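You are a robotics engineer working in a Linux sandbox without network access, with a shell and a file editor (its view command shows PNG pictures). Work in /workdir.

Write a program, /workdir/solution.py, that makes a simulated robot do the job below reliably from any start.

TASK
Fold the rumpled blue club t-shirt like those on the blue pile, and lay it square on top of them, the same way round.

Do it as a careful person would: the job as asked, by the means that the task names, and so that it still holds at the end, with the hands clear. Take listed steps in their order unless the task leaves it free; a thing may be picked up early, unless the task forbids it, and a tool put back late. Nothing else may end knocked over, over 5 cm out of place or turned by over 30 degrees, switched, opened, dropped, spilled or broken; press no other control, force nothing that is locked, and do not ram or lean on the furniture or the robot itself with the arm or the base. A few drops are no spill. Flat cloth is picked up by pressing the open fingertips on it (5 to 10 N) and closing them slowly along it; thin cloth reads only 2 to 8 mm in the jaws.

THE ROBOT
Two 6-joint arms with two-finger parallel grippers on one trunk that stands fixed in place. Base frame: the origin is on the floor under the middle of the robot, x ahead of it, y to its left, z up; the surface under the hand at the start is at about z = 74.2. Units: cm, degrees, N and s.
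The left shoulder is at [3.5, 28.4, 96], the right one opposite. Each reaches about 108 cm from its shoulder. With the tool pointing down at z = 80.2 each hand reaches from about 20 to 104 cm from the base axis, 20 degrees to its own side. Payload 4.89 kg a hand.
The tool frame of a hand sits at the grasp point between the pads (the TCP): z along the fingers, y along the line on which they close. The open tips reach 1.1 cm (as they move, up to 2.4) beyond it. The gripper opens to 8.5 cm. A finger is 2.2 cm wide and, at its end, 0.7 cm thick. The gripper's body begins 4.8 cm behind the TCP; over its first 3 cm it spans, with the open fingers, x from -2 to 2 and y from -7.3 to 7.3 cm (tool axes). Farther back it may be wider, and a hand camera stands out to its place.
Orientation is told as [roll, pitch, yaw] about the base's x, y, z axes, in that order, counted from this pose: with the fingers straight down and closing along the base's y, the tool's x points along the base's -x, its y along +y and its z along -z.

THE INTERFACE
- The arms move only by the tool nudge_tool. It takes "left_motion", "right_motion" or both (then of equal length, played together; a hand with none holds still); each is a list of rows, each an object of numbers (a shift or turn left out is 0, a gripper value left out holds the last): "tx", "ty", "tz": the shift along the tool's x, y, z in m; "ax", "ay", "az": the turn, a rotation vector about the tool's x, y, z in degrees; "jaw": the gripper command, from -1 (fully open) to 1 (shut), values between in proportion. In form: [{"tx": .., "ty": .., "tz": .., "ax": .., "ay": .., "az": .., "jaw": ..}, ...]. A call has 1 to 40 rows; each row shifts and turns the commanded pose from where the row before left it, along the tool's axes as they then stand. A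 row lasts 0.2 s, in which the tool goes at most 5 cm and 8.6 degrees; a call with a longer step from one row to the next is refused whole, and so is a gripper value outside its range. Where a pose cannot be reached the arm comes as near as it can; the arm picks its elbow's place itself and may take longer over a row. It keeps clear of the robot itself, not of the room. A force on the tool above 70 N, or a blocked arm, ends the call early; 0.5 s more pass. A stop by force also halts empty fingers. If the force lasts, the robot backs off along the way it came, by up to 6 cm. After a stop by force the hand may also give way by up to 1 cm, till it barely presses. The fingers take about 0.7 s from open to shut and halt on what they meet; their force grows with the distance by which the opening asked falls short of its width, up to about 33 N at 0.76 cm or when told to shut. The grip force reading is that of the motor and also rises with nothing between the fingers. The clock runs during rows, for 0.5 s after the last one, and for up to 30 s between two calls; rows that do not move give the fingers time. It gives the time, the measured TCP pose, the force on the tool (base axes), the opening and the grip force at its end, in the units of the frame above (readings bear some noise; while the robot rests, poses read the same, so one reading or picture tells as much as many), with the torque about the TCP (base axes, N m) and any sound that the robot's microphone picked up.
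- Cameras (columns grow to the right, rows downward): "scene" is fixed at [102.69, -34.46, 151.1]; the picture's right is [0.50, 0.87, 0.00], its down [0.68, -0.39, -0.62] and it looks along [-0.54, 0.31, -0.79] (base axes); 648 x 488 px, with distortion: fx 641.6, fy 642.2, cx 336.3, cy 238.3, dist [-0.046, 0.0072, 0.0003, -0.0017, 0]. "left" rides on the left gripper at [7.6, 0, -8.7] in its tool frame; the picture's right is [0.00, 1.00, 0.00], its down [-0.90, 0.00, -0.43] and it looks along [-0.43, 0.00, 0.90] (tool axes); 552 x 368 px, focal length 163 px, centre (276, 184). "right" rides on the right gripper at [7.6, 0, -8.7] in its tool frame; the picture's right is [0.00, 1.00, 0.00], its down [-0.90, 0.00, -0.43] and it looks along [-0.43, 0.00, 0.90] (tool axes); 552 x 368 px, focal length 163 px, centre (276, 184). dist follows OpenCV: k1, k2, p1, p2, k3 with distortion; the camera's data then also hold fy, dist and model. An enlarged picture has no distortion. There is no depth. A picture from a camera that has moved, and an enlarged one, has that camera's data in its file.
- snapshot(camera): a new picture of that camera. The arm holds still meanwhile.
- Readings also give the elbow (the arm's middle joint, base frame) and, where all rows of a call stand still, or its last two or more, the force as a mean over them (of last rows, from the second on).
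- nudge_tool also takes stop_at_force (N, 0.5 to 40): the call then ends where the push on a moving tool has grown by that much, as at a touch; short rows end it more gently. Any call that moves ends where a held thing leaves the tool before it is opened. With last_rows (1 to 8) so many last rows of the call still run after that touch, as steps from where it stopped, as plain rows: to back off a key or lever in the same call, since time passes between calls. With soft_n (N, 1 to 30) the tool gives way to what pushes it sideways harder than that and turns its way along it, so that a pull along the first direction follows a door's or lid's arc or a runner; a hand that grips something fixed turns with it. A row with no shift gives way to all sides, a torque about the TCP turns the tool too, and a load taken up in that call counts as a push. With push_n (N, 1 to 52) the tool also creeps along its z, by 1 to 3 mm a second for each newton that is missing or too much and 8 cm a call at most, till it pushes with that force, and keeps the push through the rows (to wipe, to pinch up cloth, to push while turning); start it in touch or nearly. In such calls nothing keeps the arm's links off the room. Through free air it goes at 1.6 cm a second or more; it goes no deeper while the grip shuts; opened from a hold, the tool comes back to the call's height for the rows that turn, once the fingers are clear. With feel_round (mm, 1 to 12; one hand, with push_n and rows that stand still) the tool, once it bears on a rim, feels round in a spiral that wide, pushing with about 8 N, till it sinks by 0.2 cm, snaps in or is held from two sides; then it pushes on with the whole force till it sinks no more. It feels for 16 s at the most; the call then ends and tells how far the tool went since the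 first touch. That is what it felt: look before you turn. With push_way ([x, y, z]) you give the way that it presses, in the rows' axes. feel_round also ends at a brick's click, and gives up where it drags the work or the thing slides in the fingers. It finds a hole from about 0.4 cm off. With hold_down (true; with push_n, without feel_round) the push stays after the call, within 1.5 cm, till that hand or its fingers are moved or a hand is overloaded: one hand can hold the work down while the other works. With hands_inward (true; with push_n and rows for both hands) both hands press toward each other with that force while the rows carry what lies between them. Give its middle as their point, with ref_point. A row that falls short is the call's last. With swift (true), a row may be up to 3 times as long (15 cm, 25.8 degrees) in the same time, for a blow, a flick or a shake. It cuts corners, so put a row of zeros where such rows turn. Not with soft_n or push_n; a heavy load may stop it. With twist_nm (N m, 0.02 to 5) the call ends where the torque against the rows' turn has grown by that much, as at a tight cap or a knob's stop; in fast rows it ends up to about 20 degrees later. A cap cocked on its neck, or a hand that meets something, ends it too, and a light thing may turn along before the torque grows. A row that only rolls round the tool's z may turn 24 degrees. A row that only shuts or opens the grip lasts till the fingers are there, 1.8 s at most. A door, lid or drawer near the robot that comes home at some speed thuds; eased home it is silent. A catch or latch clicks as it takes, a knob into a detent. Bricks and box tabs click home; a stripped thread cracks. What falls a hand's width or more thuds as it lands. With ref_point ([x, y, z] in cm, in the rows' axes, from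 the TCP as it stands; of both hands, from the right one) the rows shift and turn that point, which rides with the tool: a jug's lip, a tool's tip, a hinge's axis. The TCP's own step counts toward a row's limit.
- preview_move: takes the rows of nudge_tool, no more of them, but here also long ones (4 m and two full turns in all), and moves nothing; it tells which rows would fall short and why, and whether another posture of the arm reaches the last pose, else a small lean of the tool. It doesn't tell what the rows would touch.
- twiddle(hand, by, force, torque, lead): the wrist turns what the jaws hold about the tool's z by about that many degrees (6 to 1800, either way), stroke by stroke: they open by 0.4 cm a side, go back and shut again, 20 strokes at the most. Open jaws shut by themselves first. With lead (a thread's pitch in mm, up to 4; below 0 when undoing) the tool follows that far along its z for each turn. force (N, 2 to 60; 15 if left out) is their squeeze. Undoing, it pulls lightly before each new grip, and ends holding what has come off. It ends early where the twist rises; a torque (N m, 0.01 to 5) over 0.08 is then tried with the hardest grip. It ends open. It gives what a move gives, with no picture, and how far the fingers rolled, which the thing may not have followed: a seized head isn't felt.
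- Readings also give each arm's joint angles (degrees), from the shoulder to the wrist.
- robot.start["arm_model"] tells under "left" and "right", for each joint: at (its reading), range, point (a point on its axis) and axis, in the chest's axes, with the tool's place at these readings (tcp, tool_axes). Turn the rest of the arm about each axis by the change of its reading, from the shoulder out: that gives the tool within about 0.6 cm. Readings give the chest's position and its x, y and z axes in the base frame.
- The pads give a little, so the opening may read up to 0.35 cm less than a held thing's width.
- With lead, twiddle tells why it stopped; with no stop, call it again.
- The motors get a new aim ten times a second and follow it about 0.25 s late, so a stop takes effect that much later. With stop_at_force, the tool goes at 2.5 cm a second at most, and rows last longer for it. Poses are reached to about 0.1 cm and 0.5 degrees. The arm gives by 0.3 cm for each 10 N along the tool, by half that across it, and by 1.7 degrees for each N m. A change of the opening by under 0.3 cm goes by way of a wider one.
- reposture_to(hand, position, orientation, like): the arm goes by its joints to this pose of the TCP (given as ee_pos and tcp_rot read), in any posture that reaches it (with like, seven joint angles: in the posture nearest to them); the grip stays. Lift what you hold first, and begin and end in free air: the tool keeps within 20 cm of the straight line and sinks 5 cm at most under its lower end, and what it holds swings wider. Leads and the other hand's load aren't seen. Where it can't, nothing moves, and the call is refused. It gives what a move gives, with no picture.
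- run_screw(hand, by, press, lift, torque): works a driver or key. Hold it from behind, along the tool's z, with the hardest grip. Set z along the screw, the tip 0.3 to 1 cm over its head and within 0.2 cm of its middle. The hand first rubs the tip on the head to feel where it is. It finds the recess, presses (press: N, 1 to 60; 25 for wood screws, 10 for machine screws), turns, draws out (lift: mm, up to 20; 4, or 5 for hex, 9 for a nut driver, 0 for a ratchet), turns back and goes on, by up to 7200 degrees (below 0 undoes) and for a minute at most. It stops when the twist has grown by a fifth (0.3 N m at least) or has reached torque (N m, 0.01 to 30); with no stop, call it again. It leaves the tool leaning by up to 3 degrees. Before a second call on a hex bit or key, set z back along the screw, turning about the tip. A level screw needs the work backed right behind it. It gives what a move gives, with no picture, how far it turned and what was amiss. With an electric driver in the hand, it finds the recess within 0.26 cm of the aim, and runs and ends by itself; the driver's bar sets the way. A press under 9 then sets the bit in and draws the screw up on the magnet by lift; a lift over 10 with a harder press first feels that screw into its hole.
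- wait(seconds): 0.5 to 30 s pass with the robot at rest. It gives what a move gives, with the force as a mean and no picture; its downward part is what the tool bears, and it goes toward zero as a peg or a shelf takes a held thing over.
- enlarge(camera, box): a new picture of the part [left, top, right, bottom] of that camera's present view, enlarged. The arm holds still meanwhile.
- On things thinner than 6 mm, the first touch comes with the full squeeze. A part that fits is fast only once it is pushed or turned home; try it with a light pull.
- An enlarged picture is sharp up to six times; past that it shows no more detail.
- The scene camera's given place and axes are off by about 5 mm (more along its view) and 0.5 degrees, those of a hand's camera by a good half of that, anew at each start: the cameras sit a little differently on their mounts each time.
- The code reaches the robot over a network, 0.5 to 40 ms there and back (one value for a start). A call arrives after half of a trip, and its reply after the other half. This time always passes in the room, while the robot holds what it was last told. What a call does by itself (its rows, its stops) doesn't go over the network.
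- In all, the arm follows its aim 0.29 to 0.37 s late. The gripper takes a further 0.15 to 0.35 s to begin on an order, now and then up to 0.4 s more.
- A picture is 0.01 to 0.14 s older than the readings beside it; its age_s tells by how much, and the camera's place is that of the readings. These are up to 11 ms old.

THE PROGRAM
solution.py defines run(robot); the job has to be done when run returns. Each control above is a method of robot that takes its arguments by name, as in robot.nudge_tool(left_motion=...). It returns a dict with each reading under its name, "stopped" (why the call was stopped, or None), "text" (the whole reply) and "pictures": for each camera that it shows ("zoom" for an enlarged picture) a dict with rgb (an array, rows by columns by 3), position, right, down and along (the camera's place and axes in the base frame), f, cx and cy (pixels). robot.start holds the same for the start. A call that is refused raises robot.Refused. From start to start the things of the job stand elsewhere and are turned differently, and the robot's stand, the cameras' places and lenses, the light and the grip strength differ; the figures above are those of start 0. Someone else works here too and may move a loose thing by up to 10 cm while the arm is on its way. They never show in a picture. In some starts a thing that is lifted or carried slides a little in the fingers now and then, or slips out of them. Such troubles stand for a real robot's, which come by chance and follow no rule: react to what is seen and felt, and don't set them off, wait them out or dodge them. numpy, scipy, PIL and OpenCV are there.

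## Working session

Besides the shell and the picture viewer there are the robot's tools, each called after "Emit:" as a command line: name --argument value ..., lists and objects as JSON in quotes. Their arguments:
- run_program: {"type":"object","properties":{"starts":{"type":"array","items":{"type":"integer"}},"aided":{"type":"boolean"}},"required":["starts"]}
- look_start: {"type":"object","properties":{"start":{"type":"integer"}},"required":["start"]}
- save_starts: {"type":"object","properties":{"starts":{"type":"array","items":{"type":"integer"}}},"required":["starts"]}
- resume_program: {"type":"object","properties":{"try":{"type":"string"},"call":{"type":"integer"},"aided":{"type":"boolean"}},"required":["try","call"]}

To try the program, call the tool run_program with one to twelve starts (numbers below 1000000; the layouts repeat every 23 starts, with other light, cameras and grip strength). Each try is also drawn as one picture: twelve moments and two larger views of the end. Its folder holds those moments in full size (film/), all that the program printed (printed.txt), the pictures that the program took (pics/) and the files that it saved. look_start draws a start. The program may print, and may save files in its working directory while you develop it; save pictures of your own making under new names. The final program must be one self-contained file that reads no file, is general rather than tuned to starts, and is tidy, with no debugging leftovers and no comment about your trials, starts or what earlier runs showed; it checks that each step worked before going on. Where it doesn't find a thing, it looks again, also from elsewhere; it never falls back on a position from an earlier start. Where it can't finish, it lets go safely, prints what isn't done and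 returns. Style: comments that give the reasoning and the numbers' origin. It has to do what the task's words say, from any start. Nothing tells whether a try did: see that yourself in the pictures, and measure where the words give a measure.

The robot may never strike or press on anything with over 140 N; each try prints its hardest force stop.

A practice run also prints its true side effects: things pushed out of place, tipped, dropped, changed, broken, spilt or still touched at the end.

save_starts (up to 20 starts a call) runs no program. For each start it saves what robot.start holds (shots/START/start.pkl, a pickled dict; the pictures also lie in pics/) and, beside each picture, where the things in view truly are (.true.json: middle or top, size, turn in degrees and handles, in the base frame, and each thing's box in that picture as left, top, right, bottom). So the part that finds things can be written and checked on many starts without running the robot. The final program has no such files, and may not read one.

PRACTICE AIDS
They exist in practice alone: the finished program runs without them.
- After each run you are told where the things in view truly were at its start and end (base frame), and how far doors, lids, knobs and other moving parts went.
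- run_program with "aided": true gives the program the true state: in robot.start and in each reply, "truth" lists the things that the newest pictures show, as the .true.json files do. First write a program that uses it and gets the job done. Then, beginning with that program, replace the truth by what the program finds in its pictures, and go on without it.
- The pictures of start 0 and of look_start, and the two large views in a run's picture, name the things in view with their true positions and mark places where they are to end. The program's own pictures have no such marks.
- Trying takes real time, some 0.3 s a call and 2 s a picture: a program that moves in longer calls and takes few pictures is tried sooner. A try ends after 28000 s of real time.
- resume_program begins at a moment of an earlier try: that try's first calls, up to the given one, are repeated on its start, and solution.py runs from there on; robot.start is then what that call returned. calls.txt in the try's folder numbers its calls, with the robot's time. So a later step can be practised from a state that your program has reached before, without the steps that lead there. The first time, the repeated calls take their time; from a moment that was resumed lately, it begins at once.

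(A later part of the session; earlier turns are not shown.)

```bash
cd /workdir && cat src/c_eyes.py src/e_bench.py; cat dev/build.py src/dev_hooks.py
```

```text
# ---------------------------------------------------------------- pictures

CLEAR_ROWS = 200        # in a hand camera's picture the fingers begin below this row


def project(camera, points):
    offset = np.asarray(points, float) - camera["position"]
    depth = np.maximum(offset @ camera["along"], 1e-3)
    return np.stack([camera["cx"] + camera["f"] * (offset @ camera["right"]) / depth,
                     camera["cy"] + camera["f"] * (offset @ camera["down"]) / depth], -1)


def hand_camera(pose):
    """Where the hand's camera would be at this pose (the task's figures for its mount)."""
    axes = tool_axes(pose)[0]
    return dict(position=pose[:3] + axes @ CAMERA, right=axes[:, 1], f=163, cx=276, cy=184,
                down=axes @ vec(-0.9, 0, -0.43), along=axes @ vec(-0.43, 0, 0.9))


def corners(low, high):
    return np.array([low, [high[0], low[1]], high, [low[0], high[1]]], float)


def disc(radius):
    size = 2 * int(round(radius)) + 1
    return cv2.getStructuringElement(cv2.MORPH_ELLIPSE, (size, size))


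def morph(mask, kind, radius):
    return cv2.morphologyEx(mask.astype(np.uint8), kind, disc(radius)).astype(bool)


class Chart:
    """A raster over a rectangle of the table; rows run along x and columns along y."""

    def __init__(self, low, high, scale):
        self.low, self.scale = np.asarray(low, float), scale
        self.shape = tuple(np.ceil((high - self.low) * scale).astype(int))

    def points(self):
        return self.place(np.moveaxis(np.indices(self.shape), 0, -1))

    def place(self, cells):
        return self.low + (cells + 0.5) / self.scale

    def cells(self, points):
        return (points - self.low) * self.scale - 0.5

    def read(self, raster, points):
        where = np.moveaxis(self.cells(np.atleast_2d(points)), -1, 0)
        return ndimage.map_coordinates(raster, where, order=1, mode="nearest", output=float)

    def fill(self, polygon):
        mask = np.zeros(self.shape, np.uint8)
        cv2.fillPoly(mask, [np.int32(self.cells(polygon)[:, ::-1] * 16)], 1, shift=4)
        return mask.astype(bool)

    def outside(self, mask):
        """Signed distance from the mask's edge in cm, negative within."""
        distance = ndimage.distance_transform_edt
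        return np.where(mask, 0.5 - distance(mask), distance(~mask) - 0.5) / self.scale

    def outline(self, mask):
        found, _ = cv2.findContours(mask.astype(np.uint8), cv2.RETR_EXTERNAL, cv2.CHAIN_APPROX_NONE)
        return self.place(max(found, key=len)[:, 0, ::-1])

    def patches(self, mask, least):
        """The mask's connected parts of at least this many square cm, largest first."""
        labels, _ = ndimage.label(mask)
        areas = np.bincount(labels.ravel())[1:] / self.scale ** 2
        return [labels == k + 1 for k in np.argsort(-areas) if areas[k] >= least]


def hull(points):
    return cv2.convexHull(np.float32(points))[:, 0].astype(float)


class View(Chart):
    """A picture laid flat on a level plane, and its colours."""

    def __init__(self, camera, low, high, z, scale, last_row=None):
        super().__init__(low, high, scale)
        self.eye, self.z = camera["position"], z
        pixels = np.float32(project(camera, at_height(self.points(), z)) - 0.5)
        rows, columns = camera["rgb"].shape[:2]
        self.seen = np.all((pixels >= 0) & (pixels <= [columns - 1, last_row or rows - 1]), -1)
        pixels[~self.seen] = -9
        self.rgb = cv2.remap(camera["rgb"], pixels, None, cv2.INTER_CUBIC)
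        smooth = cv2.GaussianBlur(np.float32(self.rgb), (0, 0), 0.8) + 2
        # Logs of colour ratios do not depend on shade. Red against green is about -0.5 on the
        # mat, -0.35 on the shirt and 0 on the table; blue against green -0.1, 0.45 and 0.05.
        red, blue = np.log(smooth[..., 0] / smooth[..., 1]), np.log(smooth[..., 2] / smooth[..., 1])
        self.green = self.seen & (red < -0.28) & (blue < 0.16) & (smooth[..., 1] > 30)
        if self.green.sum() > 60 * scale ** 2:      # the mat tells this camera's colour cast
            red -= np.median(red[self.green]) + 0.52
            blue -= np.median(blue[self.green]) + 0.10
        self.shade = np.log(smooth.sum(-1))
        self.blue = self.seen & (blue > 0.19) & (blue - red > 0.42)
        self.yellow = self.seen & (red > 0) & (blue < -0.35)
        self.pale = self.seen & ~self.blue & (red > -0.22) & (smooth[..., 1] > 50)

    def hidden_by(self, polygon, top):
        """The part of this view that is covered by an upright block."""
        stretch = (self.eye[2] - self.z) / (self.eye[2] - top)
        shadow = self.eye[:2] + (polygon - self.eye[:2]) * stretch
        return self.fill(hull(np.vstack([polygon, shadow])))


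def viewpoint(arm, low, high):
    """The pose from which the camera sees the rectangle most nearly from above, and how far
    off its middle that is. The picture is clear from 23 degrees behind the fingers' line to 31
    ahead of it, and far wider sideways."""
    middle = (low + high) / 2
    height = max(26.0, 1.02 * (high - low)[0], 0.45 * (high - low)[1])
    inward = unit(arm.root[:2] - middle)
    for offset in sorted(range(-30, 70, 3), key=abs):
        eye = middle + offset * inward
        angles = np.degrees(np.arctan2(vec(low[0], high[0]) - eye[0], height))
        sideways = np.degrees(np.arctan2(middle[1] - eye[1], height))
        for roll in (0, 0.5, 1):
            pose = vec(0, 0, 0, 0, angles.mean() - 4, roll * sideways)
            pose[:3] = vec(*eye, TABLE + height) - tool_axes(pose)[0] @ CAMERA
            pose = arm.unwound(pose)
            if arm.fits(pose)[0]:
                return pose, abs(offset)
    return None, np.inf


def look(rig, low, high, z=TABLE, scale=5):
    """A view of the rectangle, by the hand that is placed better, with the other out of it."""
    options = {h: viewpoint(rig.arms[h], low, high) for h in HANDS}
    hand = min(HANDS, key=lambda h: options[h][1] + 0.1 * rig.arms[h].distance((low + high) / 2))
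    if options[hand][0] is None:
        raise Stuck("no hand can look there")
    rig.travel({h: options[h][0] if h == hand else rig.idle(h) for h in HANDS})
    return glance(rig, hand, low, high, z, scale)


def glance(rig, hand, low, high, z, scale):
    """A view of the rectangle from where the hand is."""
    pixels = project(hand_camera(rig.aim[hand]), at_height(corners(low, high), z))
    first = np.clip(pixels.min(0) - 3, 0, [512, CLEAR_ROWS - 40])
    last = np.clip(pixels.max(0) + 3, first + 30, [552, CLEAR_ROWS])
    reply = rig.robot.enlarge(camera=hand, box=[int(k) for k in (*first, *last)])
    camera = rig.camera(reply["pictures"]["zoom"])
    last_row = camera["cy"] + (CLEAR_ROWS - 184) * camera["f"] / 163
    view = View(camera, low, high, z, scale, min(last_row, len(camera["rgb"]) - 1))
    dev_view(view, camera)  # DEV
    return view
# ---------------------------------------------------------------- the work place

RIM = 2.5                   # the table ends this far in front of the mat


def rectangle(points):
    """Middle, bearing of the short side, and short and long side of the least box round points."""
    middle, (a, b), angle = cv2.minAreaRect(np.float32(points))
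    return vec(*middle), angle + (0 if a < b else 90), vec(min(a, b), max(a, b))


def find_mat(rig):
    """Lay the working frame on the mat: origin at its near left corner, x away from the robot.
    Returns the mat's far right corner and a view of the table round it."""
    views = [View(rig.camera(picture), vec(10, -110), vec(140, 110), TABLE, 2,
                  None if name == "scene" else CLEAR_ROWS)
             for name, picture in rig.robot.start["pictures"].items()]
    view, green = views[0], np.any([v.green for v in views], 0)
    elsewhere = [vec(70, 0), vec(60, -45), vec(60, 45)]
    for looks in range(7):
        patches = view.patches(morph(green, cv2.MORPH_CLOSE, 2), 80)
        if patches:
            middle, angle, size = rectangle(view.points()[patches[0]])
            middle = (rig.turn.T @ vec(*middle, 0) + rig.origin)[:2]
            angle = angle + bearing(rig.turn[0])
            angle += 180 * (heading(angle) @ middle < 0)
            rig.set_frame(middle + turned(size * [-0.5, 0.5], angle), angle)
            rim = morph(patches[0], cv2.MORPH_DILATE, view.scale)
            rim_seen = view.seen[rim].all() and not (rim[[0, -1]].any() or rim[:, [0, -1]].any())
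            if looks and rim_seen and size[0] > 35:
                return size * [1, -1]
            middle = size * [0.5, -0.5]
        elif elsewhere:
            rig.set_frame(vec(0, 0), 0)
            middle = elsewhere.pop(0)
        else:
            break
        view = look(rig, middle - [31, 50], middle + [31, 50], scale=4)
        green = view.green
    raise Stuck("the mat is not to be seen")


def bounds(points, margin):
    return points.min(0) - margin, points.max(0) + margin


class Bench:
    """The mat, the pile, and the free room on the table."""

    def __init__(self, rig):
        self.rig = rig
        self.far = find_mat(rig)
        self.mat = corners(vec(0, self.far[1]), vec(self.far[0], 0))
        self.around = vec(-5, self.far[1] - 25), vec(self.far[0] + 20, 32)
        self.pile = None
        if not self.find_pile(None):
            raise Stuck("the blue pile is not to be seen")
        self.expected = self.around
        heap = self.find_shirt()
        if heap is None:
            raise Stuck("the rumpled shirt is not to be seen")
        self.chart = Chart(self.around[0] - 30, self.around[1] + 30, 1)
        # Free are the mat, a narrow rim round it, and the spot where the shirt lay.
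        self.room = np.minimum(self.chart.outside(self.chart.fill(self.mat)) - 1.5,
                               self.chart.outside(self.chart.fill(hull(heap.edge))) - 2)
        for arm in rig.arms.values():
            arm.ground = self.ground
        self.heap = heap

    def pile_outline(self, margin):
        return self.pile.place(corners(vec(NECK - PACK[0], -PACK[1] / 2) - margin,
                                       vec(NECK, PACK[1] / 2) + margin))

    def off_pile(self, points):
        inside = self.pile.pattern(points) - PACK_MIDDLE
        return np.max(np.abs(inside) - PACK / 2, -1)

    def ground(self, points):
        return np.where(self.off_pile(points) < 1.5, PILE_TOP, TABLE)

    def trespass(self, points):
        """How far these points lie outside the free room, or within a centimetre of the pile."""
        return np.maximum(self.chart.read(self.room, points), 1 - self.off_pile(points)).clip(0)

    def hemmed_in(self, points):
        """How much these points lack of the 5 cm that a pinch needs from what may stand round
        the free room. Nothing stands at the front."""
        return np.clip(self.chart.read(self.room, np.maximum(points, [6, -np.inf])) + 5, 0, 5)

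    def see_pile(self, place, loose=None):
        """One look for the pile's top shirt, from above this place or else all round: its pose
        and how far its outline is off. `loose` is the outline of the shirt to be folded."""
        region = self.around if place is None else (place - 20, place + 20)
        # A folded shirt's outline is that of its rounded sides, halfway up.
        view = look(self.rig, *region, PILE_TOP - 1.8, 4 if place is None else 6)
        hidden = None
        if loose is not None:
            shrink = (view.eye[2] - view.z) / (view.eye[2] - TABLE)
            hidden = morph(view.fill(view.eye[:2] + (loose - view.eye[:2]) * shrink),
                           cv2.MORPH_DILATE, 1.2 * view.scale)
        fits = [fit_pack(cloth, mark) for cloth in cloths(view, hidden) for mark in cloth.prints()]
        for pose, off in fits: dev("pile", pose.place(PACK_MIDDLE), wrap(pose.angle), off)  # DEV
        if self.pile:       # the chest of the loose shirt can look alike, but seldom lies alike
            fits = [fit for fit in fits if abs(wrap(fit[0].angle - self.pile.angle)) < 45]
        return min(fits, key=lambda fit: fit[1], default=(None, np.inf))

    def find_pile(self, place, loose=None):
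        """Measure the pose of the pile's top shirt from right above it. False if that fails."""
        for _ in range(5):
            pose, off = self.see_pile(place, loose)
            middle = pose.place(PACK_MIDDLE) if off < 2.5 else None
            if place is not None and off < 1.0 and length(middle - place) < 4:
                self.pile = pose
                return True
            place = middle
        return False

    def follow_pile(self):
        """Whether the pile has been moved; if so, it is measured anew. While the loose shirt
        hides it, it is taken to be where it was."""
        old = self.pile.place(PACK_MIDDLE)
        pose, off = self.see_pile(old)
        moved = off < 1.5 and length(pose.place(PACK_MIDDLE) - old) > 2.5
        return moved and self.find_pile(pose.place(PACK_MIDDLE))

    def find_shirt(self):
        """The loose shirt, seen whole and from close by; None if none lies beside the pile."""
        low, high = self.expected
        cloth = None
        for _ in range(4):
            view = look(self.rig, low, high, TABLE + 0.5)
            off_table = view.points()[..., 0] < 0.3 - RIM
            found = cloths(view, view.hidden_by(self.pile_outline(1.0), PILE_TOP) | off_table)
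            if not found:
                if low is self.around[0]:
                    return None
                low, high = self.around
                continue
            cloth = found[0]
            framed = morph(np.pad(view.seen, 1), cv2.MORPH_ERODE, 2)[1:-1, 1:-1]
            whole = not (cloth.mask & ~framed).any()
            low, high = bounds(cloth.edge, 6 if whole else 12)
            self.expected = low, high
            if whole and view.shape[1] < 100 * view.scale:
                break
        return cloth

    def look_at_pile(self):
        """The cloth on the pile, seen at the height of a third shirt, or None."""
        view = look(self.rig, *bounds(self.pile_outline(0), 9), PILE_TOP + 1.5, 6)
        middle = self.pile.place(PACK_MIDDLE)
        return min(cloths(view), key=lambda cloth: cloth.distance(middle)[0], default=None)

    def lies_square(self, cloth, fussy):
        """Whether this cloth on the pile shows one whole print where the pile's was, turned the
        same way, with little hanging over and little of the pile left bare."""
        if cloth is None or not 0.6 < cloth.print_area / PRINT_AREA < 1.3:
            return False
        pose, _ = fit_pack(cloth, cloth.print_middle())
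        turn = abs(wrap(pose.angle - self.pile.angle))
        shift = length(pose.place(PACK_MIDDLE) - self.pile.place(PACK_MIDDLE))
        misplaced = length(cloth.print_middle() - self.pile.place(PRINT))
        covered = HEADLINE - cloth.headline(pose)       # by a pleat or a flap on the chest
        overhang = np.mean(self.off_pile(cloth.points) > 2) * cloth.area
        dev("SQUARE turn", turn, "shift", shift, "print", misplaced, "covered", covered, "overhang", overhang, "area", cloth.area)  # DEV
        # Degrees, cm, cm, cm and square cm; 4 square cm are a shoulder that begins to droop.
        limits = (6, 1.5, 2.4, 1.2, 4) if fussy else (8, 2.2, 3, 1.3, 8)
        return bool(np.all(vec(turn, shift, misplaced, covered, overhang) < limits))
# build.py [main.py] [clean] : joins src/*.py into solution.py
import sys, glob, re
main = sys.argv[1] if len(sys.argv) > 1 else 'src/z_job.py'
clean = 'clean' in sys.argv
parts = [f for f in sorted(glob.glob('/workdir/src/[a-y]_*.py'))]
if not clean: parts.insert(1, '/workdir/src/dev_hooks.py')
text = '\n\n'.join(open(f).read().rstrip('\n') + '\n' for f in parts + ['/workdir/' + main])
if clean: text = re.sub(r'\n{4,}', '\n\n\n', ''.join(l for l in text.splitlines(True) if not l.rstrip().endswith('# DEV')))
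open('/workdir/solution.py', 'w').write(text)
print(len(text.splitlines()), 'lines')
import os, re, time, pickle  # DEV
_t0 = time.time(); _n = [0]; START = int((re.search(r"start(\d+)", os.getcwd()) or [0, -1])[1])  # DEV
def dev(*a):  # DEV
    with open("log.txt", "a") as f: f.write(" ".join(str(np.round(x, 1).tolist() if isinstance(x, (np.ndarray, float)) else x) for x in a) + "\n")  # DEV
def dev_move(rig, hands, n, options):  # DEV
    r = rig.reading  # DEV
    dev(f"   [{r['time_s']:6.1f} real {time.time() - _t0:5.0f}] n={n}", options or "", (r["stopped"] or "")[:90], re.findall(r"[^.\n]*(?:short|block|reach|sound|heard)[^\n]*", r["text"])[:2] or "", *[x for h in hands for x in ("|", h[0], rig.measured(h), "err", length(rig.measured(h)[:3] - rig.aim[h][:3]), "F", rig.force(h), f"w{rig.width(h)} g{r[h + '_grasp_force']}")])  # DEV
def dev_view(view, camera):  # DEV
    _n[0] += 1  # DEV
    pickle.dump(dict(camera=camera, low=view.low, high=view.low + np.array(view.shape) / view.scale, z=view.z, scale=view.scale), open(f"v{_n[0]:02d}.pkl", "wb"))  # DEV
    cv2.imwrite(f"v{_n[0]:02d}.png", view.rgb[::-1, ::-1, ::-1]); dev("view", _n[0], "eye", view.eye)  # DEV
class DevResume:  # DEV
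    def __init__(s, robot):  # DEV
        s.r = robot; s.start = robot.start  # DEV
        if robot.start["time_s"] > 1:  # DEV
            o = pickle.load(open(f"/workdir/shots/{START % 23}/start.pkl", "rb")); s.start = {**o, **{k: v for k, v in robot.start.items() if k not in ("pictures", "arm_model")}}  # DEV
    def __getattr__(s, k): return getattr(s.r, k)  # DEV
def dev_scene(rig, point):  # DEV
    p = project(rig.camera(rig.robot.start["pictures"]["scene"]), point); p = np.clip(p, [150, 120], [498, 368])  # DEV
    r = rig.robot.enlarge(camera="scene", box=[int(p[0] - 150), int(p[1] - 120), int(p[0] + 150), int(p[1] + 120)])  # DEV
    if "pictures" in r: cv2.imwrite(f"hang{_n[0]:02d}.png", r["pictures"]["zoom"]["rgb"][..., ::-1])  # DEV
```

```bash
cd /workdir && cat src/d_shirt.py
```

```text
# ---------------------------------------------------------------- the shirt
# The pattern was measured in pictures of the shirt lying flat. Its origin is the shirt's middle,
# with x towards the collar and y across.

NECK, HEM, FLANK = 22.0, -22.0, 15.5
HALF = np.array([(20.5, 0), (20.9, 3), (NECK, 5.3), (18.2, 12.3), (12.5, 23), (3.8, 19.2),
                 (4.6, FLANK), (HEM, FLANK)])
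PRINT = vec(6.0, 0)         # middle of the train and its lettering
PRINT_AREA = 98.0
HEADLINE = 9.2              # width of the print's top line of lettering
PACK = vec(22.7, 18.6)      # length and width of the shirts on the pile
# How far from the middle line to crease: a little less than on the pile, because the soft
# creases roll outwards at the shoulders while the shirt is carried there.
CREASE = PACK[1] / 2 - 0.6
PACK_MIDDLE = vec(NECK - PACK[0] / 2, 0)


def both_sides(half):
    return np.vstack([half, half[::-1] * [1, -1]])


class Shape(Chart):
    """A polygon with its distance field and evenly spaced points along its edge."""

    def __init__(self, polygon):
        super().__init__(polygon.min(0) - 15, polygon.max(0) + 15, 4)
        self.mask = self.fill(polygon)
        self.field = self.outside(self.mask)
        self.edge = self.outline(self.mask)[::5]

    def distance(self, points):
        return self.read(self.field, points)


PATTERN = Shape(both_sides(HALF))
PACKED = Shape(both_sides(np.vstack([HALF[:3], (19.8, PACK[1] / 2),
                                     (NECK - PACK[0], PACK[1] / 2)])))


def with_print(view, blue):
    """The cloth with its print filled in, and the print alone. The print's widest part is
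    5 cm across; pale bays that open to the outside are table, not print."""
    light = view.pale | view.yellow
    pad = 4 * view.scale
    closed = morph(np.pad(blue, pad), cv2.MORPH_CLOSE, 2.8 * view.scale)[pad:-pad, pad:-pad]
    closed = ndimage.binary_fill_holes(closed)
    table = light & ~morph(closed, cv2.MORPH_DILATE, view.scale)
    table = ndimage.binary_dilation(table, np.ones((3, 3)), 3 * view.scale, light)
    marks = light & closed & ~table
    return ndimage.binary_fill_holes(morph(blue | marks, cv2.MORPH_CLOSE, 1)), marks


class Cloth:
    """One patch of blue cloth in a view; it may go on where the view is `hidden`."""

    def __init__(self, view, mask, marks, hidden):
        self.view, self.mask, self.marks = view, mask, marks & mask
        self.points = view.points()[mask]
        self.area = mask.sum() / view.scale ** 2
        self.print_area = self.marks.sum() / view.scale ** 2
        self.edge = view.outline(mask)[::int(0.8 * view.scale)]
        self.field = view.outside(mask)
        self.lenient_field = view.outside(mask | morph(hidden, cv2.MORPH_DILATE, view.scale))
        self.true_edge = self.edge[view.read(self.lenient_field, self.edge) > -0.4]

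    def distance(self, points):
        return self.view.read(self.field, points)

    def missing(self, points):
        """How far these points are from any place where the cloth may be."""
        return np.maximum(self.view.read(self.lenient_field, points), 0)

    def print_middle(self):
        return self.view.points()[self.marks].mean(0)

    def prints(self):
        """The middle of each print, for two shirts that touch make one patch."""
        view = self.view
        groups = view.patches(morph(self.marks, cv2.MORPH_DILATE, 2 * view.scale), PRINT_AREA)
        return [view.points()[group & self.marks].mean(0) for group in groups]

    def headline(self, pose):
        """The width of the print's top 2.2 cm, on a shirt that lies by this pose."""
        ink = pose.pattern(self.view.points()[self.marks])
        x, y = ink[length(ink - ink.mean(0)) < 9].T
        return np.ptp(np.percentile(y[x > np.percentile(x, 99) - 2.2], [1, 99]))

    def near(self, point, radius):
        return self.points[length(self.points - point) < radius]

    def tips(self):
        """Corners that stick out, as (corner, place to pinch it, sharpness). The sharpness is
        0 on a straight edge and 0.5 at a right angle; taken close up, it tells a true corner
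        of the shirt from a rounded lobe of the heap."""
        found = []
        for corner in hull(self.edge):
            share = [len(self.near(corner, r)) / (np.pi * (r * self.view.scale) ** 2)
                     for r in (2, 2.8, 5)]
            found.append((corner, self.near(corner, 3.2).mean(0), 1 - 2 * np.mean(share)))
        tips = []
        for tip in sorted(found, key=lambda tip: -tip[2]):
            if all(length(tip[0] - other[0]) > 5 for other in tips):
                tips.append(tip)
        return tips

    def seams(self):
        """How strongly each place looks like the edge of an upper layer: a thin dark line."""
        plain = morph(self.mask & self.view.blue, cv2.MORPH_ERODE, 0.7 * self.view.scale)
        shade = self.view.shade
        dip = cv2.morphologyEx(shade, cv2.MORPH_BLACKHAT, disc(0.9 * self.view.scale))
        return np.where(plain, dip - np.median(dip[plain]), 0)


def cloths(view, hidden=None):
    """The patches of blue cloth in the view that could be a shirt, largest first."""
    hidden = np.zeros(view.shape, bool) if hidden is None else hidden
    mask, marks = with_print(view, view.blue & ~hidden)
    mask = morph(mask, cv2.MORPH_OPEN, 0.4 * view.scale)
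    return [Cloth(view, patch, marks, hidden) for patch in view.patches(mask, 120)]


class Pose2:
    """Where the pattern lies on the table."""

    def __init__(self, angle, middle):
        self.angle, self.middle = angle, np.asarray(middle, float)

    def place(self, points):
        return self.middle + turned(np.asarray(points, float), self.angle)

    def pattern(self, points):
        return turned(points - self.middle, -self.angle)


def settle(residuals, guess, scale=1.0):
    """Least squares that takes little notice of crumpled corners."""
    return optimize.least_squares(residuals, guess, loss="cauchy", f_scale=scale, max_nfev=25,
                                  xtol=1e-3, ftol=1e-3)


def misfit(residuals):
    return float(np.sqrt(np.mean(np.minimum(np.abs(residuals), 4) ** 2)))


def fit_pack(cloth, anchor):
    """The pose of a folded shirt with its print here, and how far its outline is off, in cm."""
    edge = cloth.true_edge[length(cloth.true_edge - anchor) < 21]

    def residuals(p):
        pose = Pose2(p[0], p[1:])
        return np.r_[PACKED.distance(pose.pattern(edge)), cloth.missing(pose.place(PACKED.edge))]

    guesses = [vec(a, *(anchor - turned(PRINT, a))) for a in range(0, 360, 10)]
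    best = settle(residuals, min(guesses, key=lambda p: misfit(residuals(p))))
    # Other cloth may lie against one side, so the worst third does not count.
    return Pose2(best.x[0], best.x[1:]), np.percentile(np.abs(best.fun), 67)


class Fold(Pose2):
    """The pattern with one straight fold. Its middle lies by the pose; whatever is more than
    `offset` out in the direction `way` is folded over or under as a flap."""

    def __init__(self, p):
        super().__init__(p[0], p[1:3])
        self.way, self.offset = heading(p[3]), p[4]
        self.misfit, self.face_up, self.flap_on_top = np.inf, None, None

    def beyond(self, points):
        return points @ self.way - self.offset

    def mirrored(self, points):
        return points - 2 * self.beyond(points)[..., None] * self.way

    def folded(self, points):
        points = np.asarray(points, float)
        return np.where(self.beyond(points)[..., None] > 0, self.mirrored(points), points)

    def where(self, points):
        return self.place(self.folded(points))

    def distance(self, points):
        points = self.pattern(points)
        layers = np.minimum(PATTERN.distance(points), PATTERN.distance(self.mirrored(points)))
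        return np.maximum(layers, self.beyond(points))

    def clearance(self, points):
        """How far these points of the pattern lie from the other layer; below 0 they overlap."""
        return PATTERN.distance(self.mirrored(np.atleast_2d(points)))

    def overlap(self, point):
        """0 where this point of the pattern lies alone, 1 on the other layer, 2 beneath it. At
        the fold's end both layers are the same spot."""
        if abs(self.beyond(point)) < 4 or self.clearance(point)[0] > 1:
            return 0
        return 1 if (self.beyond(point) > 0) == self.flap_on_top else 2


class FoldLibrary:
    """Coarse silhouettes of all single folds, each with its fold along the raster's first row."""

    def __init__(self):
        self.cells = grid(np.arange(0.5, 48), np.arange(-29.5, 30))     # depth, along
        self.lines = [(a, c) for a in range(0, 360, 5)
                      for c in np.arange(0.5, (both_sides(HALF) @ heading(a)).max() + 1, 1.5)]
        self.masks = np.zeros((len(self.lines), len(self.cells)), np.uint8)
        for mask, (angle, offset) in zip(self.masks, self.lines):
            for sign in (-1, 1):
                points = turned(self.cells * [sign, 1] + [offset, 0], angle)
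                cells = np.clip(np.rint(PATTERN.cells(points)).astype(int), 0,
                                np.array(PATTERN.shape) - 1)
                mask |= PATTERN.mask[cells[:, 0], cells[:, 1]]

    def guesses(self, cloth, count):
        """The best matches, trying each long straight side of the patch as the fold."""
        outline = cv2.approxPolyDP(np.float32(hull(cloth.edge)), 1.2, True)[:, 0].astype(float)
        sides = sorted(zip(outline, np.roll(outline, -1, 0)), key=lambda s: -length(s[1] - s[0]))
        centre, masks, found = cloth.points.mean(0), np.float32(self.masks), []
        for start, end in sides[:5]:
            out = unit(across(end - start))
            out *= np.sign(out @ (start - centre))
            foot = centre + out * np.percentile((cloth.points - centre) @ out, 99.5)
            feet = foot + np.arange(-10, 11)[:, None] * across(out)
            spread = turned(self.cells * [-1, 1], bearing(out))
            seen = np.float32(cloth.distance(feet[:, None] + spread) < 0)
            shared = masks @ seen.T
            match = shared / (masks.sum(1)[:, None] + cloth.area - shared)
            for k in np.argsort(-match.max(1))[:40]:
                angle, offset = self.lines[k]
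                middle = feet[np.argmax(match[k])] - offset * out
                found.append((match[k].max(), vec(bearing(out) - angle, *middle, angle, offset)))
        chosen = []
        for _, p in sorted(found, key=lambda f: -f[0]):
            if all(abs(wrap(p[0] - q[0])) > 12 or length(p[1:3] - q[1:3]) > 4
                   or abs(wrap(p[3] - q[3])) > 20 for q in chosen):
                chosen.append(p)
        return chosen[:count]


def fit_fold(cloth, library):
    """The singly folded patterns that match the patch, best first."""
    def residuals(p):
        fold = Fold(p)
        return np.r_[fold.distance(cloth.true_edge), cloth.missing(fold.where(PATTERN.edge))]

    folds = []
    for guess in library.guesses(cloth, 8):
        result = settle(residuals, guess)
        fold = Fold(result.x)
        fold.misfit = misfit(result.fun)
        judge_layers(fold, cloth)
        folds.append(fold)
    return sorted(folds, key=lambda fold: fold.misfit + fold.doubt)


def judge_layers(fold, cloth):
    """Decide from the print and from the layers' edges which layer is on top and which shows
    its front; `doubt` tells how badly even the best reading agrees with the print."""
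    view = cloth.view
    ink = PRINT + grid(np.arange(-5, 5.5), np.arange(-5.5, 6))
    near_print = morph(cloth.marks, cv2.MORPH_DILATE, 1.2 * view.scale)
    seen = view.read(near_print, fold.where(ink)) > 0.5
    stray = 0.0
    if cloth.print_area:
        marks = view.points()[cloth.marks][::5]
        stray = cloth.print_area * np.mean(length(marks[:, None] - fold.where(ink)).min(1) > 2.5)
    seams = ndimage.maximum_filter(cloth.seams(), 2 * view.scale)
    inner = PATTERN.edge[(fold.clearance(PATTERN.edge) < -2)
                         & (cloth.distance(fold.where(PATTERN.edge)) < -1.5)]
    lines = []
    for flap in (False, True):
        points = inner[(fold.beyond(inner) > 0) == flap]
        lines.append(np.sum(np.clip(view.read(seams, fold.where(points)), 0, 0.3) - 0.15)
                     if len(points) else 0.0)
    on_flap, bare = fold.beyond(ink) > 0, fold.clearance(ink) > 0
    readings = []
    for face_up, flap_on_top in itertools.product((False, True), repeat=2):
        shown = (on_flap != face_up) & ((on_flap == flap_on_top) | bare)
        wrong = np.sum(shown != seen) + stray
        readings.append((wrong - 3 * lines[flap_on_top], wrong, face_up, flap_on_top))
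    _, wrong, fold.face_up, fold.flap_on_top = min(readings)
    fold.doubt = max(wrong - 20, 0) / 80


class Spread:
    """The shirt spread out, with either side open or tucked under. Its body may be pushed up and
    turned against its chest, since a pleat tends to form between the armpits. `creases` gives,
    for each tucked side (1 or -1), the crease's distance from the middle line at collar and hem."""

    HINGE = vec(4, 0)

    def __init__(self, p, sides, face_up=True):
        self.p, self.bend, self.pleat, self.face_up = p, p[3], p[4], face_up
        self.chest = Pose2(p[0], p[1:3])
        self.body = Pose2(p[0] + p[3], self.chest.place(self.HINGE + p[4:6])
                          - turned(self.HINGE, p[0] + p[3]))
        self.creases = {side: p[6 + 2 * k:8 + 2 * k] for k, side in enumerate(sides)}
        self.angle = p[0] + p[3] / 2

    def place(self, points):
        points = np.asarray(points, float)
        return np.where(points[..., :1] > self.HINGE[0] - 0.5,
                        self.chest.place(points), self.body.place(points))

    where = place

    def overlap(self, point):
        return 2 * (abs(point[1]) > self.crease(np.sign(point[1]), point[0]))

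    def crease(self, side, x):
        at_collar, at_hem = self.creases.get(side, (40, 40))
        return at_hem + (at_collar - at_hem) * (x - HEM) / (NECK - HEM)

    def width(self, x):
        return self.crease(1, x) + self.crease(-1, x)

    def axis(self):
        """With both sides tucked: the pose of the line that runs midway between the creases."""
        hem, neck = (self.place([x, self.crease(1, x) - self.width(x) / 2]) for x in (HEM, NECK))
        return Pose2(bearing(neck - hem), (neck + hem) / 2)

    def distance(self, points):
        parts = []
        for pose, sign in ((self.chest, 1), (self.body, -1)):
            within = pose.pattern(points)
            x, y = within.T
            parts.append(np.max([PATTERN.distance(within), sign * (self.HINGE[0] - x) - 1,
                                 y - self.crease(1, x), -y - self.crease(-1, x)], 0))
        return np.minimum(*parts)

    def outline(self):
        x, y = PATTERN.edge.T
        return self.place(np.c_[x, np.clip(y, -self.crease(-1, x), self.crease(1, x))])

    def errors(self, cloth):
        return np.r_[self.distance(cloth.true_edge), cloth.missing(self.outline())]

    def misfit(self, cloth, around=None):
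        """How far the outlines differ, in cm: all over, or within 9 cm of a point."""
        errors = self.errors(cloth)
        if around is not None:
            errors = errors[length(np.vstack([cloth.true_edge, self.outline()]) - around) < 9]
        return misfit(errors) if len(errors) else np.inf


def fit_spread(cloth, sides):
    """The spread shirt with these sides tucked that matches the patch best, or None. Without
    a print to be seen it is taken to lie open on its face."""
    face_up = cloth.print_area > 0.3 * PRINT_AREA
    if not face_up and (sides or cloth.area < 950):
        return None
    mark = PRINT if face_up else PATTERN.points()[PATTERN.mask].mean(0)
    anchor = cloth.print_middle() if face_up else cloth.points.mean(0)

    def residuals(p):
        spread = Spread(p, sides)
        along, aside = (spread.chest.pattern(anchor) - PRINT) * face_up
        # Each crease stiffens the shirt. Repeats weigh a residual without making it an outlier.
        limpness = (15, 6, 1)[len(sides)]
        strain = [spread.bend / limpness, spread.pleat / 6, min(spread.pleat, 0), p[5] / 2]
        return np.r_[spread.errors(cloth), [along] * 3, [aside] * 10, strain * 4]

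    def guess(angle, pleat):
        middle = anchor - turned(mark + [0 if face_up else pleat / 2, 0], angle)
        return vec(angle, *middle, 0, pleat, 0, *[CREASE] * 2 * len(sides))

    guesses = sorted((guess(*g) for g in grid(np.arange(0, 360, 8), [0, 5])),
                     key=lambda p: misfit(residuals(p)))
    best = min((settle(residuals, p) for p in guesses[:3 if face_up else 6]), key=lambda r: r.cost)
    return Spread(best.x, sides, face_up)


def follow_strip(cloth, strip, shift):
    """The strip after it has been drawn by about this much. One end may now lie unseen on the
    pile, so its shape is taken to be as before."""
    def moved(change):
        return Spread(np.r_[strip.p[:3] + change, strip.p[3:]], (1, -1))

    fits = [settle(lambda change: moved(change).errors(cloth), vec(0, *shift + more * unit(shift)))
            for more in (-2, 0, 2)]
    return moved(min(fits, key=lambda fit: fit.cost).x)
```

```bash
cd /workdir && cat dev/t_order.py; cat dev/steps.sh; bash dev/steps.sh 024; cat dev/all.py
```

```text
import sys; sys.path.insert(0,'/workdir/dev')
from t_plan import *
lib=S.FoldLibrary(); PL={}
class Go(Exception): pass
for run in sys.argv[1:]:
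  for d in sorted(glob.glob(f'runs/{run}_start*'),key=lambda d:int(d.split('start')[1])):
    s=int(d.split('start')[1])
    if s%23 not in (2,4,6,22): continue
    if s%23 not in PL: PL[s%23]=S.Planner(bench(s%23))
    P=PL[s%23]; L=[l for l in open(d+'/log.txt').read().split('\n') if l.startswith(('STEP','STATE','MISHAP'))]
    for i,l in enumerate(L):
        if l.startswith('STEP ends') and L[i+1].startswith('STATE'):
            n=int(L[i+1].split()[1]); v=view(f'{d}/v{n:02d}.pkl'); b=P.bench
            c=S.cloths(v,v.hidden_by(b.pile_outline(1.0),S.PILE_TOP)|(v.points()[...,0]<.3-S.RIM))[0]
            j=S.Job.__new__(S.Job); j.bench=b; j.planner=P; j.rig=b.rig; j.hands=S.Hands(b.rig); j.library=lib; j.steps=['corner','ends']; j.tucked=(); j.chance=np.random.default_rng(0)
            out=[]
            def begin(name,grips,o,ol): out.append(name); raise Go
            j.begin=begin; seen=[]
            tc=j.take_corner
            def take(cloth,shape): seen.append(shape); tc(cloth,shape)
            j.take_corner=take
            try: j.step(c)
            except Go: pass
            old=next(m for m in L[i+1:] if m.startswith('STEP')).split()[1]
            sh=seen[0] if seen else None
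            info=''
            if sh is not None:
                left=c.edge[np.argmax(c.edge[:,1])]; info=f'left end {S.which_end(sh,left)}'
            print(run,s,n,old,'->',out,info,flush=True)
#!/bin/bash
for d in $(ls -d runs/$1_start* | sort -V); do echo -n "${d#*start}: "; grep -E "^(STEP|MISHAP)" $d/log.txt | awk '{if($1=="STEP")printf "%s ",$2; else printf "[%s] ",substr($0,8,45)}'; cat $d/printed.txt | head -2 | cut -c1-80 | tr '\n' ' '; echo; done
301: corner ends corner ends flank crease crease tuck draw stack 
303: corner ends corner ends corner ends corner ends corner ends corner ends corner ends corner ends corner ends corner ends corner ends corner ends corner ends flank crease corner ends corner ends corner ends corner ends corner ends corner ends corner ends flank corner ends corner ends corner ends flank flank flank flank corner ends corner ends flank flank flank crease corner ends corner ends flank crease tuck draw stack 
304: corner ends flank [nothing in the right hand] ends flank flank corner ends corner ends flank flank crease tuck stack 
305: corner ends corner ends flank crease tuck draw stack 
308: corner ends flank flank flank flank crease tuck stack unstack corner ends flank flank crease tuck stack unstack corner ends flank flank flank crease flank corner ends flank crease tuck stack 
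314: corner ends flank crease crease flank crease tuck draw stack 
315: corner ends flank crease tuck stack 
316: corner ends flank crease tuck stack 
320: corner ends flank flank crease tuck stack 
321: corner ends corner ends corner ends corner ends corner corner ends corner ends flank crease tuck draw stack 
326: corner ends corner ends flank crease tuck draw stack 
344: corner ends corner ends flank crease tuck draw stack 
# all.py RUN W COLS starts : every state picture of these starts
import sys, glob, numpy as np, cv2
run, W, C = sys.argv[1], int(sys.argv[2]), int(sys.argv[3]); rows=[]
for s in sys.argv[4:]:
    s,_,rng=s.partition(':'); lo,hi=(map(int,rng.split('-')) if rng else (0,999))
    d=f'runs/{run}_start{s}'; num=lambda f:int(f.rsplit('/',1)[1][1:-4]); fs=sorted(glob.glob(d+'/s[0-9]*.png'),key=num); vs=sorted(glob.glob(d+'/v[0-9]*.png'),key=num)
    if vs and (not fs or num(vs[-1])>num(fs[-1])): fs.append(vs[-1])
    st={}; nx={}; n=0
    for l in open(d+'/log.txt'):
        w=l.split()
        if l.startswith('STATE'): n=int(w[1]); st[n]=' '.join(w[4:]).replace('[ ','[').replace('  ',' ')
        if l.startswith('STEP'): nx[n]=nx.get(n,'')+' '+w[1]
        if 'push_n' in l: nx[n]=nx.get(n,'')+' '+','.join(x[2:] for x in w if x.startswith('w0'))
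        if l.startswith('MISHAP'): nx[n]=nx.get(n,'')+'!'
    r=[]
    for f in fs:
        n=num(f)
        if not lo<=n<=hi: continue
        im=cv2.imread(f); k=min(W/im.shape[1], W*0.85/im.shape[0]); im=cv2.resize(im,None,fx=k,fy=k,interpolation=cv2.INTER_AREA)
        im=np.pad(im,((0,int(W*.85)+2-im.shape[0]),(0,W+2-im.shape[1]),(0,0)))
        t=st.get(n,''); K=W//6
        for y,lab in ((12,f'{s}/{n}'+nx.get(n,'')),(im.shape[0]-16,t[:K]),(im.shape[0]-5,t[K:])):
            cv2.putText(im,lab,(2,y),0,0.35,(0,0,0),3);cv2.putText(im,lab,(2,y),0,0.35,(255,255,255),1)
        r.append(im)
    rows+=r
while len(rows)%C: rows.append(rows[0]*0)
cv2.imwrite('dev/m.png',np.vstack([np.hstack(rows[i:i+C]) for i in range(0,len(rows),C)]))
```

```bash
cd /workdir && python3 dev/all.py 024 230 7 303:5-79; grep -E "STEP|STATE|option|MISHAP" runs/024_start303/log.txt | cut -c1-210 | head -120
```

```text
STATE 5 A345 P0
STATE 5 A345 P0
STEP corner right [48.6, 16.2, 74.2, -15.0, 0.0, -0.0]
STATE 7 A593 P0
STATE 7 A593 P0
  option ends [[4.6, -4.3], [19.0, -44.0]] own -55.1 lay 7.9 [9.0, -27.0] -160.0 turn 0.1 estimate 0.6 strain 2.0
STEP ends left [4.7, -4.8, 74.5, -85.1, 1.3, -14.9] right [19.0, -44.0, 74.2, -70.1, 0.0, -0.0]
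STATE 9 A731 P0
STATE 9 A731 P0 fold 1.18+0.0 up1
  option flank [[27.3, -28.8], [12.2, -3.0]] own 41.0 lay 43.1 [24.0, -21.0] 10.0 turn 159.7 estimate 15.0 strain inf
  option flank [[27.3, -28.8], [12.2, -3.0]] own 41.0 lay 46.4 [18.0, -22.5] 0.0 turn 149.7 estimate 15.0 strain inf
  option flank [[27.3, -28.8], [12.2, -3.0]] own 44.0 lay 80.9 [9.0, -28.5] -150.0 turn 179.7 estimate 15.0 strain inf
  option flank [[27.3, -28.8], [12.2, -3.0]] own 44.0 lay 83.2 [6.0, -27.0] -160.0 turn 169.7 estimate 15.0 strain inf
STEP corner right [12.2, -3.0, 74.2, -60.0, 0.0, -0.0]
STATE 11 A511 P0
STATE 11 A511 P0
  option ends [[19.3, -8.4], [9.5, -50.8]] own -57.5 lay 7.9 [9.0, -27.0] -160.0 turn 33.0 estimate 7.8 strain inf
  option ends [[19.3, -8.4], [9.5, -50.8]] own -57.5 lay 8.6 [4.5, -27.0] -170.0 turn 23.0 estimate 7.8 strain inf
  option ends [[19.3, -8.4], [9.5, -50.8]] own -56.6 lay 10.3 [30.0, -25.5] 10.0 turn 23.0 estimate 7.8 strain inf
  option ends [[19.3, -8.4], [9.5, -50.8]] own -56.6 lay 12.2 [30.0, -25.5] 20.0 turn 33.0 estimate 7.8 strain inf
  option ends [[19.3, -8.4], [7.4, -47.6]] own -51.1 lay 7.9 [9.0, -27.0] -160.0 turn 36.8 estimate 7.8 strain inf
  option ends [[5.5, -14.2], [9.5, -50.8]] own -48.6 lay 7.9 [9.0, -27.0] -160.0 turn 13.7 estimate 5.8 strain 15.1
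  option ends [[19.3, -8.4], [7.4, -47.6]] own -51.1 lay 8.6 [4.5, -27.0] -170.0 turn 26.8 estimate 7.8 strain inf
  option ends [[5.5, -14.2], [9.5, -50.8]] own -48.6 lay 8.6 [4.5, -27.0] -170.0 turn 3.7 estimate 5.8 strain 11.6
  option ends [[19.3, -8.4], [12.4, -47.2]] own -49.6 lay 7.9 [9.0, -27.0] -160.0 turn 30.1 estimate 7.8 strain inf
  option ends [[19.3, -8.4], [12.4, -47.2]] own -49.6 lay 8.6 [4.5, -27.0] -170.0 turn 20.1 estimate 7.8 strain inf
  option ends [[19.3, -8.4], [7.4, -47.6]] own -50.2 lay 10.3 [30.0, -25.5] 10.0 turn 26.8 estimate 7.8 strain inf
  option ends [[5.5, -14.2], [9.5, -50.8]] own -47.7 lay 10.3 [30.0, -25.5] 10.0 turn 3.7 estimate 5.8 strain 8.3
  option ends [[19.3, -8.4], [12.4, -47.2]] own -48.7 lay 10.3 [30.0, -25.5] 10.0 turn 20.1 estimate 7.8 strain inf
STEP ends left [5.5, -14.9, 74.9, 96.3, 4.4, -39.8] right [9.5, -50.8, 74.2, -83.7, 0.0, -0.0]
STATE 13 A625 P0
STATE 13 A625 P0
STEP corner right [10.3, -26.4, 74.2, -15.0, 0.0, -0.0]
STATE 15 A592 P42 U1.56 x8.0 p10.1 b18 
STATE 15 A592 P42
  option ends [[5.5, -3.4], [24.5, -41.1]] own -56.3 lay 7.9 [9.0, -27.0] -160.0 turn -6.9 estimate 0.5 strain 1.7
STEP ends left [5.5, -3.8, 74.4, -78.1, 2.1, -9.8] right [24.5, -41.1, 74.2, -63.1, 0.0, -0.0]
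STATE 17 A766 P33 U1.87 x7.2 p0.5 b-3 
STATE 17 A766 P33 fold 0.85+0.2 up1 U1.87 x7.2 p0.5 b-3 
  option flank [[24.4, -10.0], [28.0, -41.2]] own 33.0 lay 54.1 [6.0, -27.0] -160.0 turn 13.5 estimate 15.0 strain inf
  option flank [[24.4, -10.0], [28.0, -41.2]] own 33.0 lay 54.4 [4.5, -31.5] -150.0 turn 23.5 estimate 15.0 strain inf
  option flank [[24.4, -10.0], [28.0, -41.2]] own 36.0 lay 83.8 [24.0, -19.5] 10.0 turn 3.5 estimate 15.0 strain inf
  option flank [[24.4, -10.0], [28.0, -41.2]] own 36.0 lay 87.9 [30.0, -16.5] 20.0 turn 13.5 estimate 15.0 strain inf
STEP corner right [28.0, -41.2, 74.2, -60.0, 0.0, -0.0]
STATE 19 A593 P0
STATE 19 A593 P0
  option ends [[1.3, -3.3], [9.1, -50.2]] own -65.9 lay 7.9 [9.0, -27.0] -160.0 turn 10.6 estimate 0.7 strain 3.1
  option ends [[1.3, -3.3], [9.1, -50.2]] own -65.9 lay 8.6 [4.5, -27.0] -170.0 turn 0.6 estimate 0.7 strain 3.7
STEP ends left [0.9, -3.7, 74.6, -140.6, -15.5, -12.7] right [9.1, -50.2, 74.2, -80.6, 0.0, -0.0]
STATE 21 A866 P0
STATE 21 A866 P0 fold 0.73+0.0 up0
  option flank [[27.3, -7.0], [1.9, -4.2]] own 25.0 lay 43.1 [24.0, -21.0] 10.0 turn 106.2 estimate 15.0 strain inf
  option flank [[27.3, -7.0], [1.9, -4.2]] own 25.0 lay 46.4 [18.0, -22.5] 0.0 turn 96.2 estimate 15.0 strain inf
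  option flank [[17.7, -50.2], [25.9, -17.4]] own 33.0 lay 54.4 [4.5, -31.5] -150.0 turn -136.0 estimate 15.0 strain inf
  option flank [[17.7, -50.2], [25.9, -17.4]] own 33.0 lay 54.1 [6.0, -27.0] -160.0 turn -146.0 estimate 15.0 strain inf
  option flank [[27.3, -7.0], [1.9, -4.2]] own 28.0 lay 80.9 [9.0, -28.5] -150.0 turn 126.2 estimate 15.0 strain inf
  option flank [[27.3, -7.0], [1.9, -4.2]] own 28.0 lay 83.2 [6.0, -27.0] -160.0 turn 116.2 estimate 15.0 strain inf
  option flank [[17.7, -50.2], [25.9, -17.4]] own 36.0 lay 83.8 [24.0, -19.5] 10.0 turn -156.0 estimate 15.0 strain inf
  option flank [[17.7, -50.2], [25.9, -17.4]] own 36.0 lay 87.9 [30.0, -16.5] 20.0 turn -146.0 estimate 15.0 strain inf
STEP corner right [25.9, -17.4, 74.2, -60.0, 0.0, -0.0]
STATE 23 A550 P27
STATE 23 A550 P27
  option ends [[11.8, -7.8], [12.8, -48.4]] own -57.0 lay 7.9 [9.0, -27.0] -160.0 turn 18.6 estimate 2.3 strain 5.3
  option ends [[11.8, -7.8], [12.8, -48.4]] own -57.0 lay 8.6 [4.5, -27.0] -170.0 turn 8.6 estimate 2.3 strain 6.3
STEP ends left [12.3, -8.3, 74.8, -223.6, 21.7, -20.7] right [12.8, -48.4, 74.2, -88.6, 0.0, -0.0]
STATE 25 A711 P50 U1.83 x7.0 p-5.8 b6 
STATE 25 A711 P50 fold 1.35+0.3 up1 U1.83 x7.0 p-5.8 b6 
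STEP corner right [28.6, -17.6, 74.2, -15.0, 0.0, -0.0]
STATE 27 A602 P25
STATE 27 A602 P25
  option ends [[5.8, -3.1], [4.3, -46.7]] own -61.2 lay 10.3 [30.0, -25.5] 10.0 turn 11.9 estimate 0.5 strain 6.3
  option ends [[5.8, -3.1], [15.4, -44.4]] own -59.7 lay 10.3 [30.0, -25.5] 10.0 turn -3.0 estimate 0.5 strain 6.3
  option ends [[5.8, -3.1], [4.3, -46.7]] own -61.2 lay 12.2 [30.0, -25.5] 20.0 turn 21.9 estimate 0.5 strain 6.7
  option ends [[5.8, -3.1], [15.4, -44.4]] own -59.7 lay 12.2 [30.0, -25.5] 20.0 turn 7.0 estimate 0.5 strain 6.7
  option ends [[5.8, -3.1], [4.3, -46.7]] own -55.2 lay 7.9 [9.0, -27.0] -160.0 turn 21.9 estimate 0.5 strain 1.5
STEP ends left [5.8, -3.5, 74.4, -91.9, -0.3, -10.0] right [4.3, -46.7, 74.2, -91.9, -0.0, -0.0]
STATE 29 A905 P97 U1.61 x8.7 p-4.7 b1 
STATE 29 A905 P97 fold 0.52+0.0 up1 U1.61 x8.7 p-4.7 b1 
  option flank [[36.0, -29.3], [14.9, -48.4]] own 25.0 lay 43.1 [24.0, -21.0] 10.0 turn 57.8 estimate 15.0 strain inf
  option flank [[36.0, -29.3], [14.9, -48.4]] own 25.0 lay 46.4 [18.0, -22.5] 0.0 turn 47.8 estimate 15.0 strain inf
  option flank [[36.0, -29.3], [14.9, -48.4]] own 28.0 lay 80.9 [9.0, -28.5] -150.0 turn 77.8 estimate 15.0 strain inf
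  option flank [[36.0, -29.3], [14.9, -48.4]] own 28.0 lay 83.2 [6.0, -27.0] -160.0 turn 67.8 estimate 15.0 strain inf
STEP corner right [14.9, -48.4, 74.2, -60.0, 0.0, -0.0]
STATE 31 A636 P83 U1.54 x5.2 p-20.7 b107 
STATE 31 A636 P83
  option ends [[0.7, -3.0], [8.1, -50.0]] own -65.7 lay 10.3 [30.0, -25.5] 10.0 turn 1.0 estimate 2.0 strain 7.5
  option ends [[0.7, -3.0], [8.1, -50.0]] own -63.2 lay 7.9 [9.0, -27.0] -160.0 turn 11.0 estimate 2.0 strain 5.0
  option ends [[0.7, -3.0], [8.1, -50.0]] own -63.2 lay 8.6 [4.5, -27.0] -170.0 turn 1.0 estimate 2.0 strain 5.5
  option ends [[0.7, -3.0], [8.1, -50.0]] own -65.7 lay 12.2 [30.0, -25.5] 20.0 turn 11.0 estimate 2.0 strain 7.5
STEP ends left [0.3, -3.4, 74.5, -141.0, -11.7, -9.4] right [8.1, -50.0, 74.2, -81.0, 0.0, -0.0]
STATE 33 A974 P101 U1.55 x9.3 p-7.0 b4 
STATE 33 A974 P101 fold 0.46+0.0 up1 U1.55 x9.3 p-7.0 b4 
  option flank [[37.2, -28.6], [16.5, -49.6]] own 25.0 lay 43.1 [24.0, -21.0] 10.0 turn 54.5 estimate 15.0 strain inf
  option flank [[37.2, -28.6], [16.5, -49.6]] own 25.0 lay 46.4 [18.0, -22.5] 0.0 turn 44.5 estimate 15.0 strain inf
  option flank [[37.2, -28.6], [16.5, -49.6]] own 28.0 lay 80.9 [9.0, -28.5] -150.0 turn 74.5 estimate 15.0 strain inf
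  option flank [[37.2, -28.6], [16.5, -49.6]] own 28.0 lay 83.2 [6.0, -27.0] -160.0 turn 64.5 estimate 15.0 strain inf
STEP corner right [16.5, -49.6, 74.2, -60.0, 0.0, -0.0]
STATE 35 A650 P89 U1.65 x5.9 p-22.3 b111 
STATE 35 A650 P89
  option ends [[1.4, -4.0], [8.3, -50.2]] own -64.4 lay 7.9 [9.0, -27.0] -160.0 turn 11.6 estimate 0.7 strain 3.8
  option ends [[1.4, -4.0], [8.3, -50.2]] own -64.4 lay 8.6 [4.5, -27.0] -170.0 turn 1.6 estimate 0.7 strain 4.4
STEP ends left [1.1, -4.5, 74.5, -126.6, -8.9, -12.0] right [8.3, -50.2, 74.2, -81.6, 0.0, -0.0]
STATE 37 A958 P102 U1.59 x8.2 p-3.9 b2 
STATE 37 A958 P102 fold 0.46+0.0 up1 U1.59 x8.2 p-3.9 b2 
  option flank [[37.0, -29.2], [16.6, -50.7]] own 25.0 lay 43.1 [24.0, -21.0] 10.0 turn 53.5 estimate 15.0 strain inf
  option flank [[37.0, -29.2], [16.6, -50.7]] own 25.0 lay 46.4 [18.0, -22.5] 0.0 turn 43.5 estimate 15.0 strain inf
  option flank [[37.0, -29.2], [16.6, -50.7]] own 28.0 lay 80.9 [9.0, -28.5] -150.0 turn 73.5 estimate 15.0 strain inf
  option flank [[37.0, -29.2], [16.6, -50.7]] own 28.0 lay 83.2 [6.0, -27.0] -160.0 turn 63.5 estimate 15.0 strain inf
STEP corner right [16.6, -50.7, 74.2, -60.0, 0.0, -0.0]
STATE 39 A718 P79 U2.22 x11.6 p-6.9 b-3 
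STATE 39 A718 P79 fold 1.18+0.3 up1
  option ends [[1.9, -3.1], [8.9, -49.3]] own -66.8 lay 7.9 [9.0, -27.0] -160.0 turn 11.4 estimate 0.3 strain 2.0
  option ends [[1.9, -3.1], [8.9, -49.3]] own -66.8 lay 8.6 [4.5, -27.0] -170.0 turn 1.4 estimate 0.3 strain 2.7
STEP ends left [1.7, -3.5, 74.4, -126.4, -5.9, -8.0] right [8.9, -49.3, 74.2, -81.4, 0.0, -0.0]
STATE 41 A954 P96 U1.47 x8.0 p-5.9 b0 
STATE 41 A954 P96 fold 0.59+0.0 up1 U1.47 x8.0 p-5.9 b0 
  option flank [[35.8, -29.5], [13.4, -47.5]] own 25.0 lay 43.1 [24.0, -21.0] 10.0 turn 61.2 estimate 15.0 strain inf
  option flank [[35.8, -29.5], [13.4, -47.5]] own 25.0 lay 46.4 [18.0, -22.5] 0.0 turn 51.2 estimate 15.0 strain inf
  option flank [[35.8, -29.5], [13.4, -47.5]] own 28.0 lay 80.9 [9.0, -28.5] -150.0 turn 81.2 estimate 15.0 strain inf
  option flank [[35.8, -29.5], [13.4, -47.5]] own 28.0 lay 83.2 [6.0, -27.0] -160.0 turn 71.2 estimate 15.0 strain inf
```

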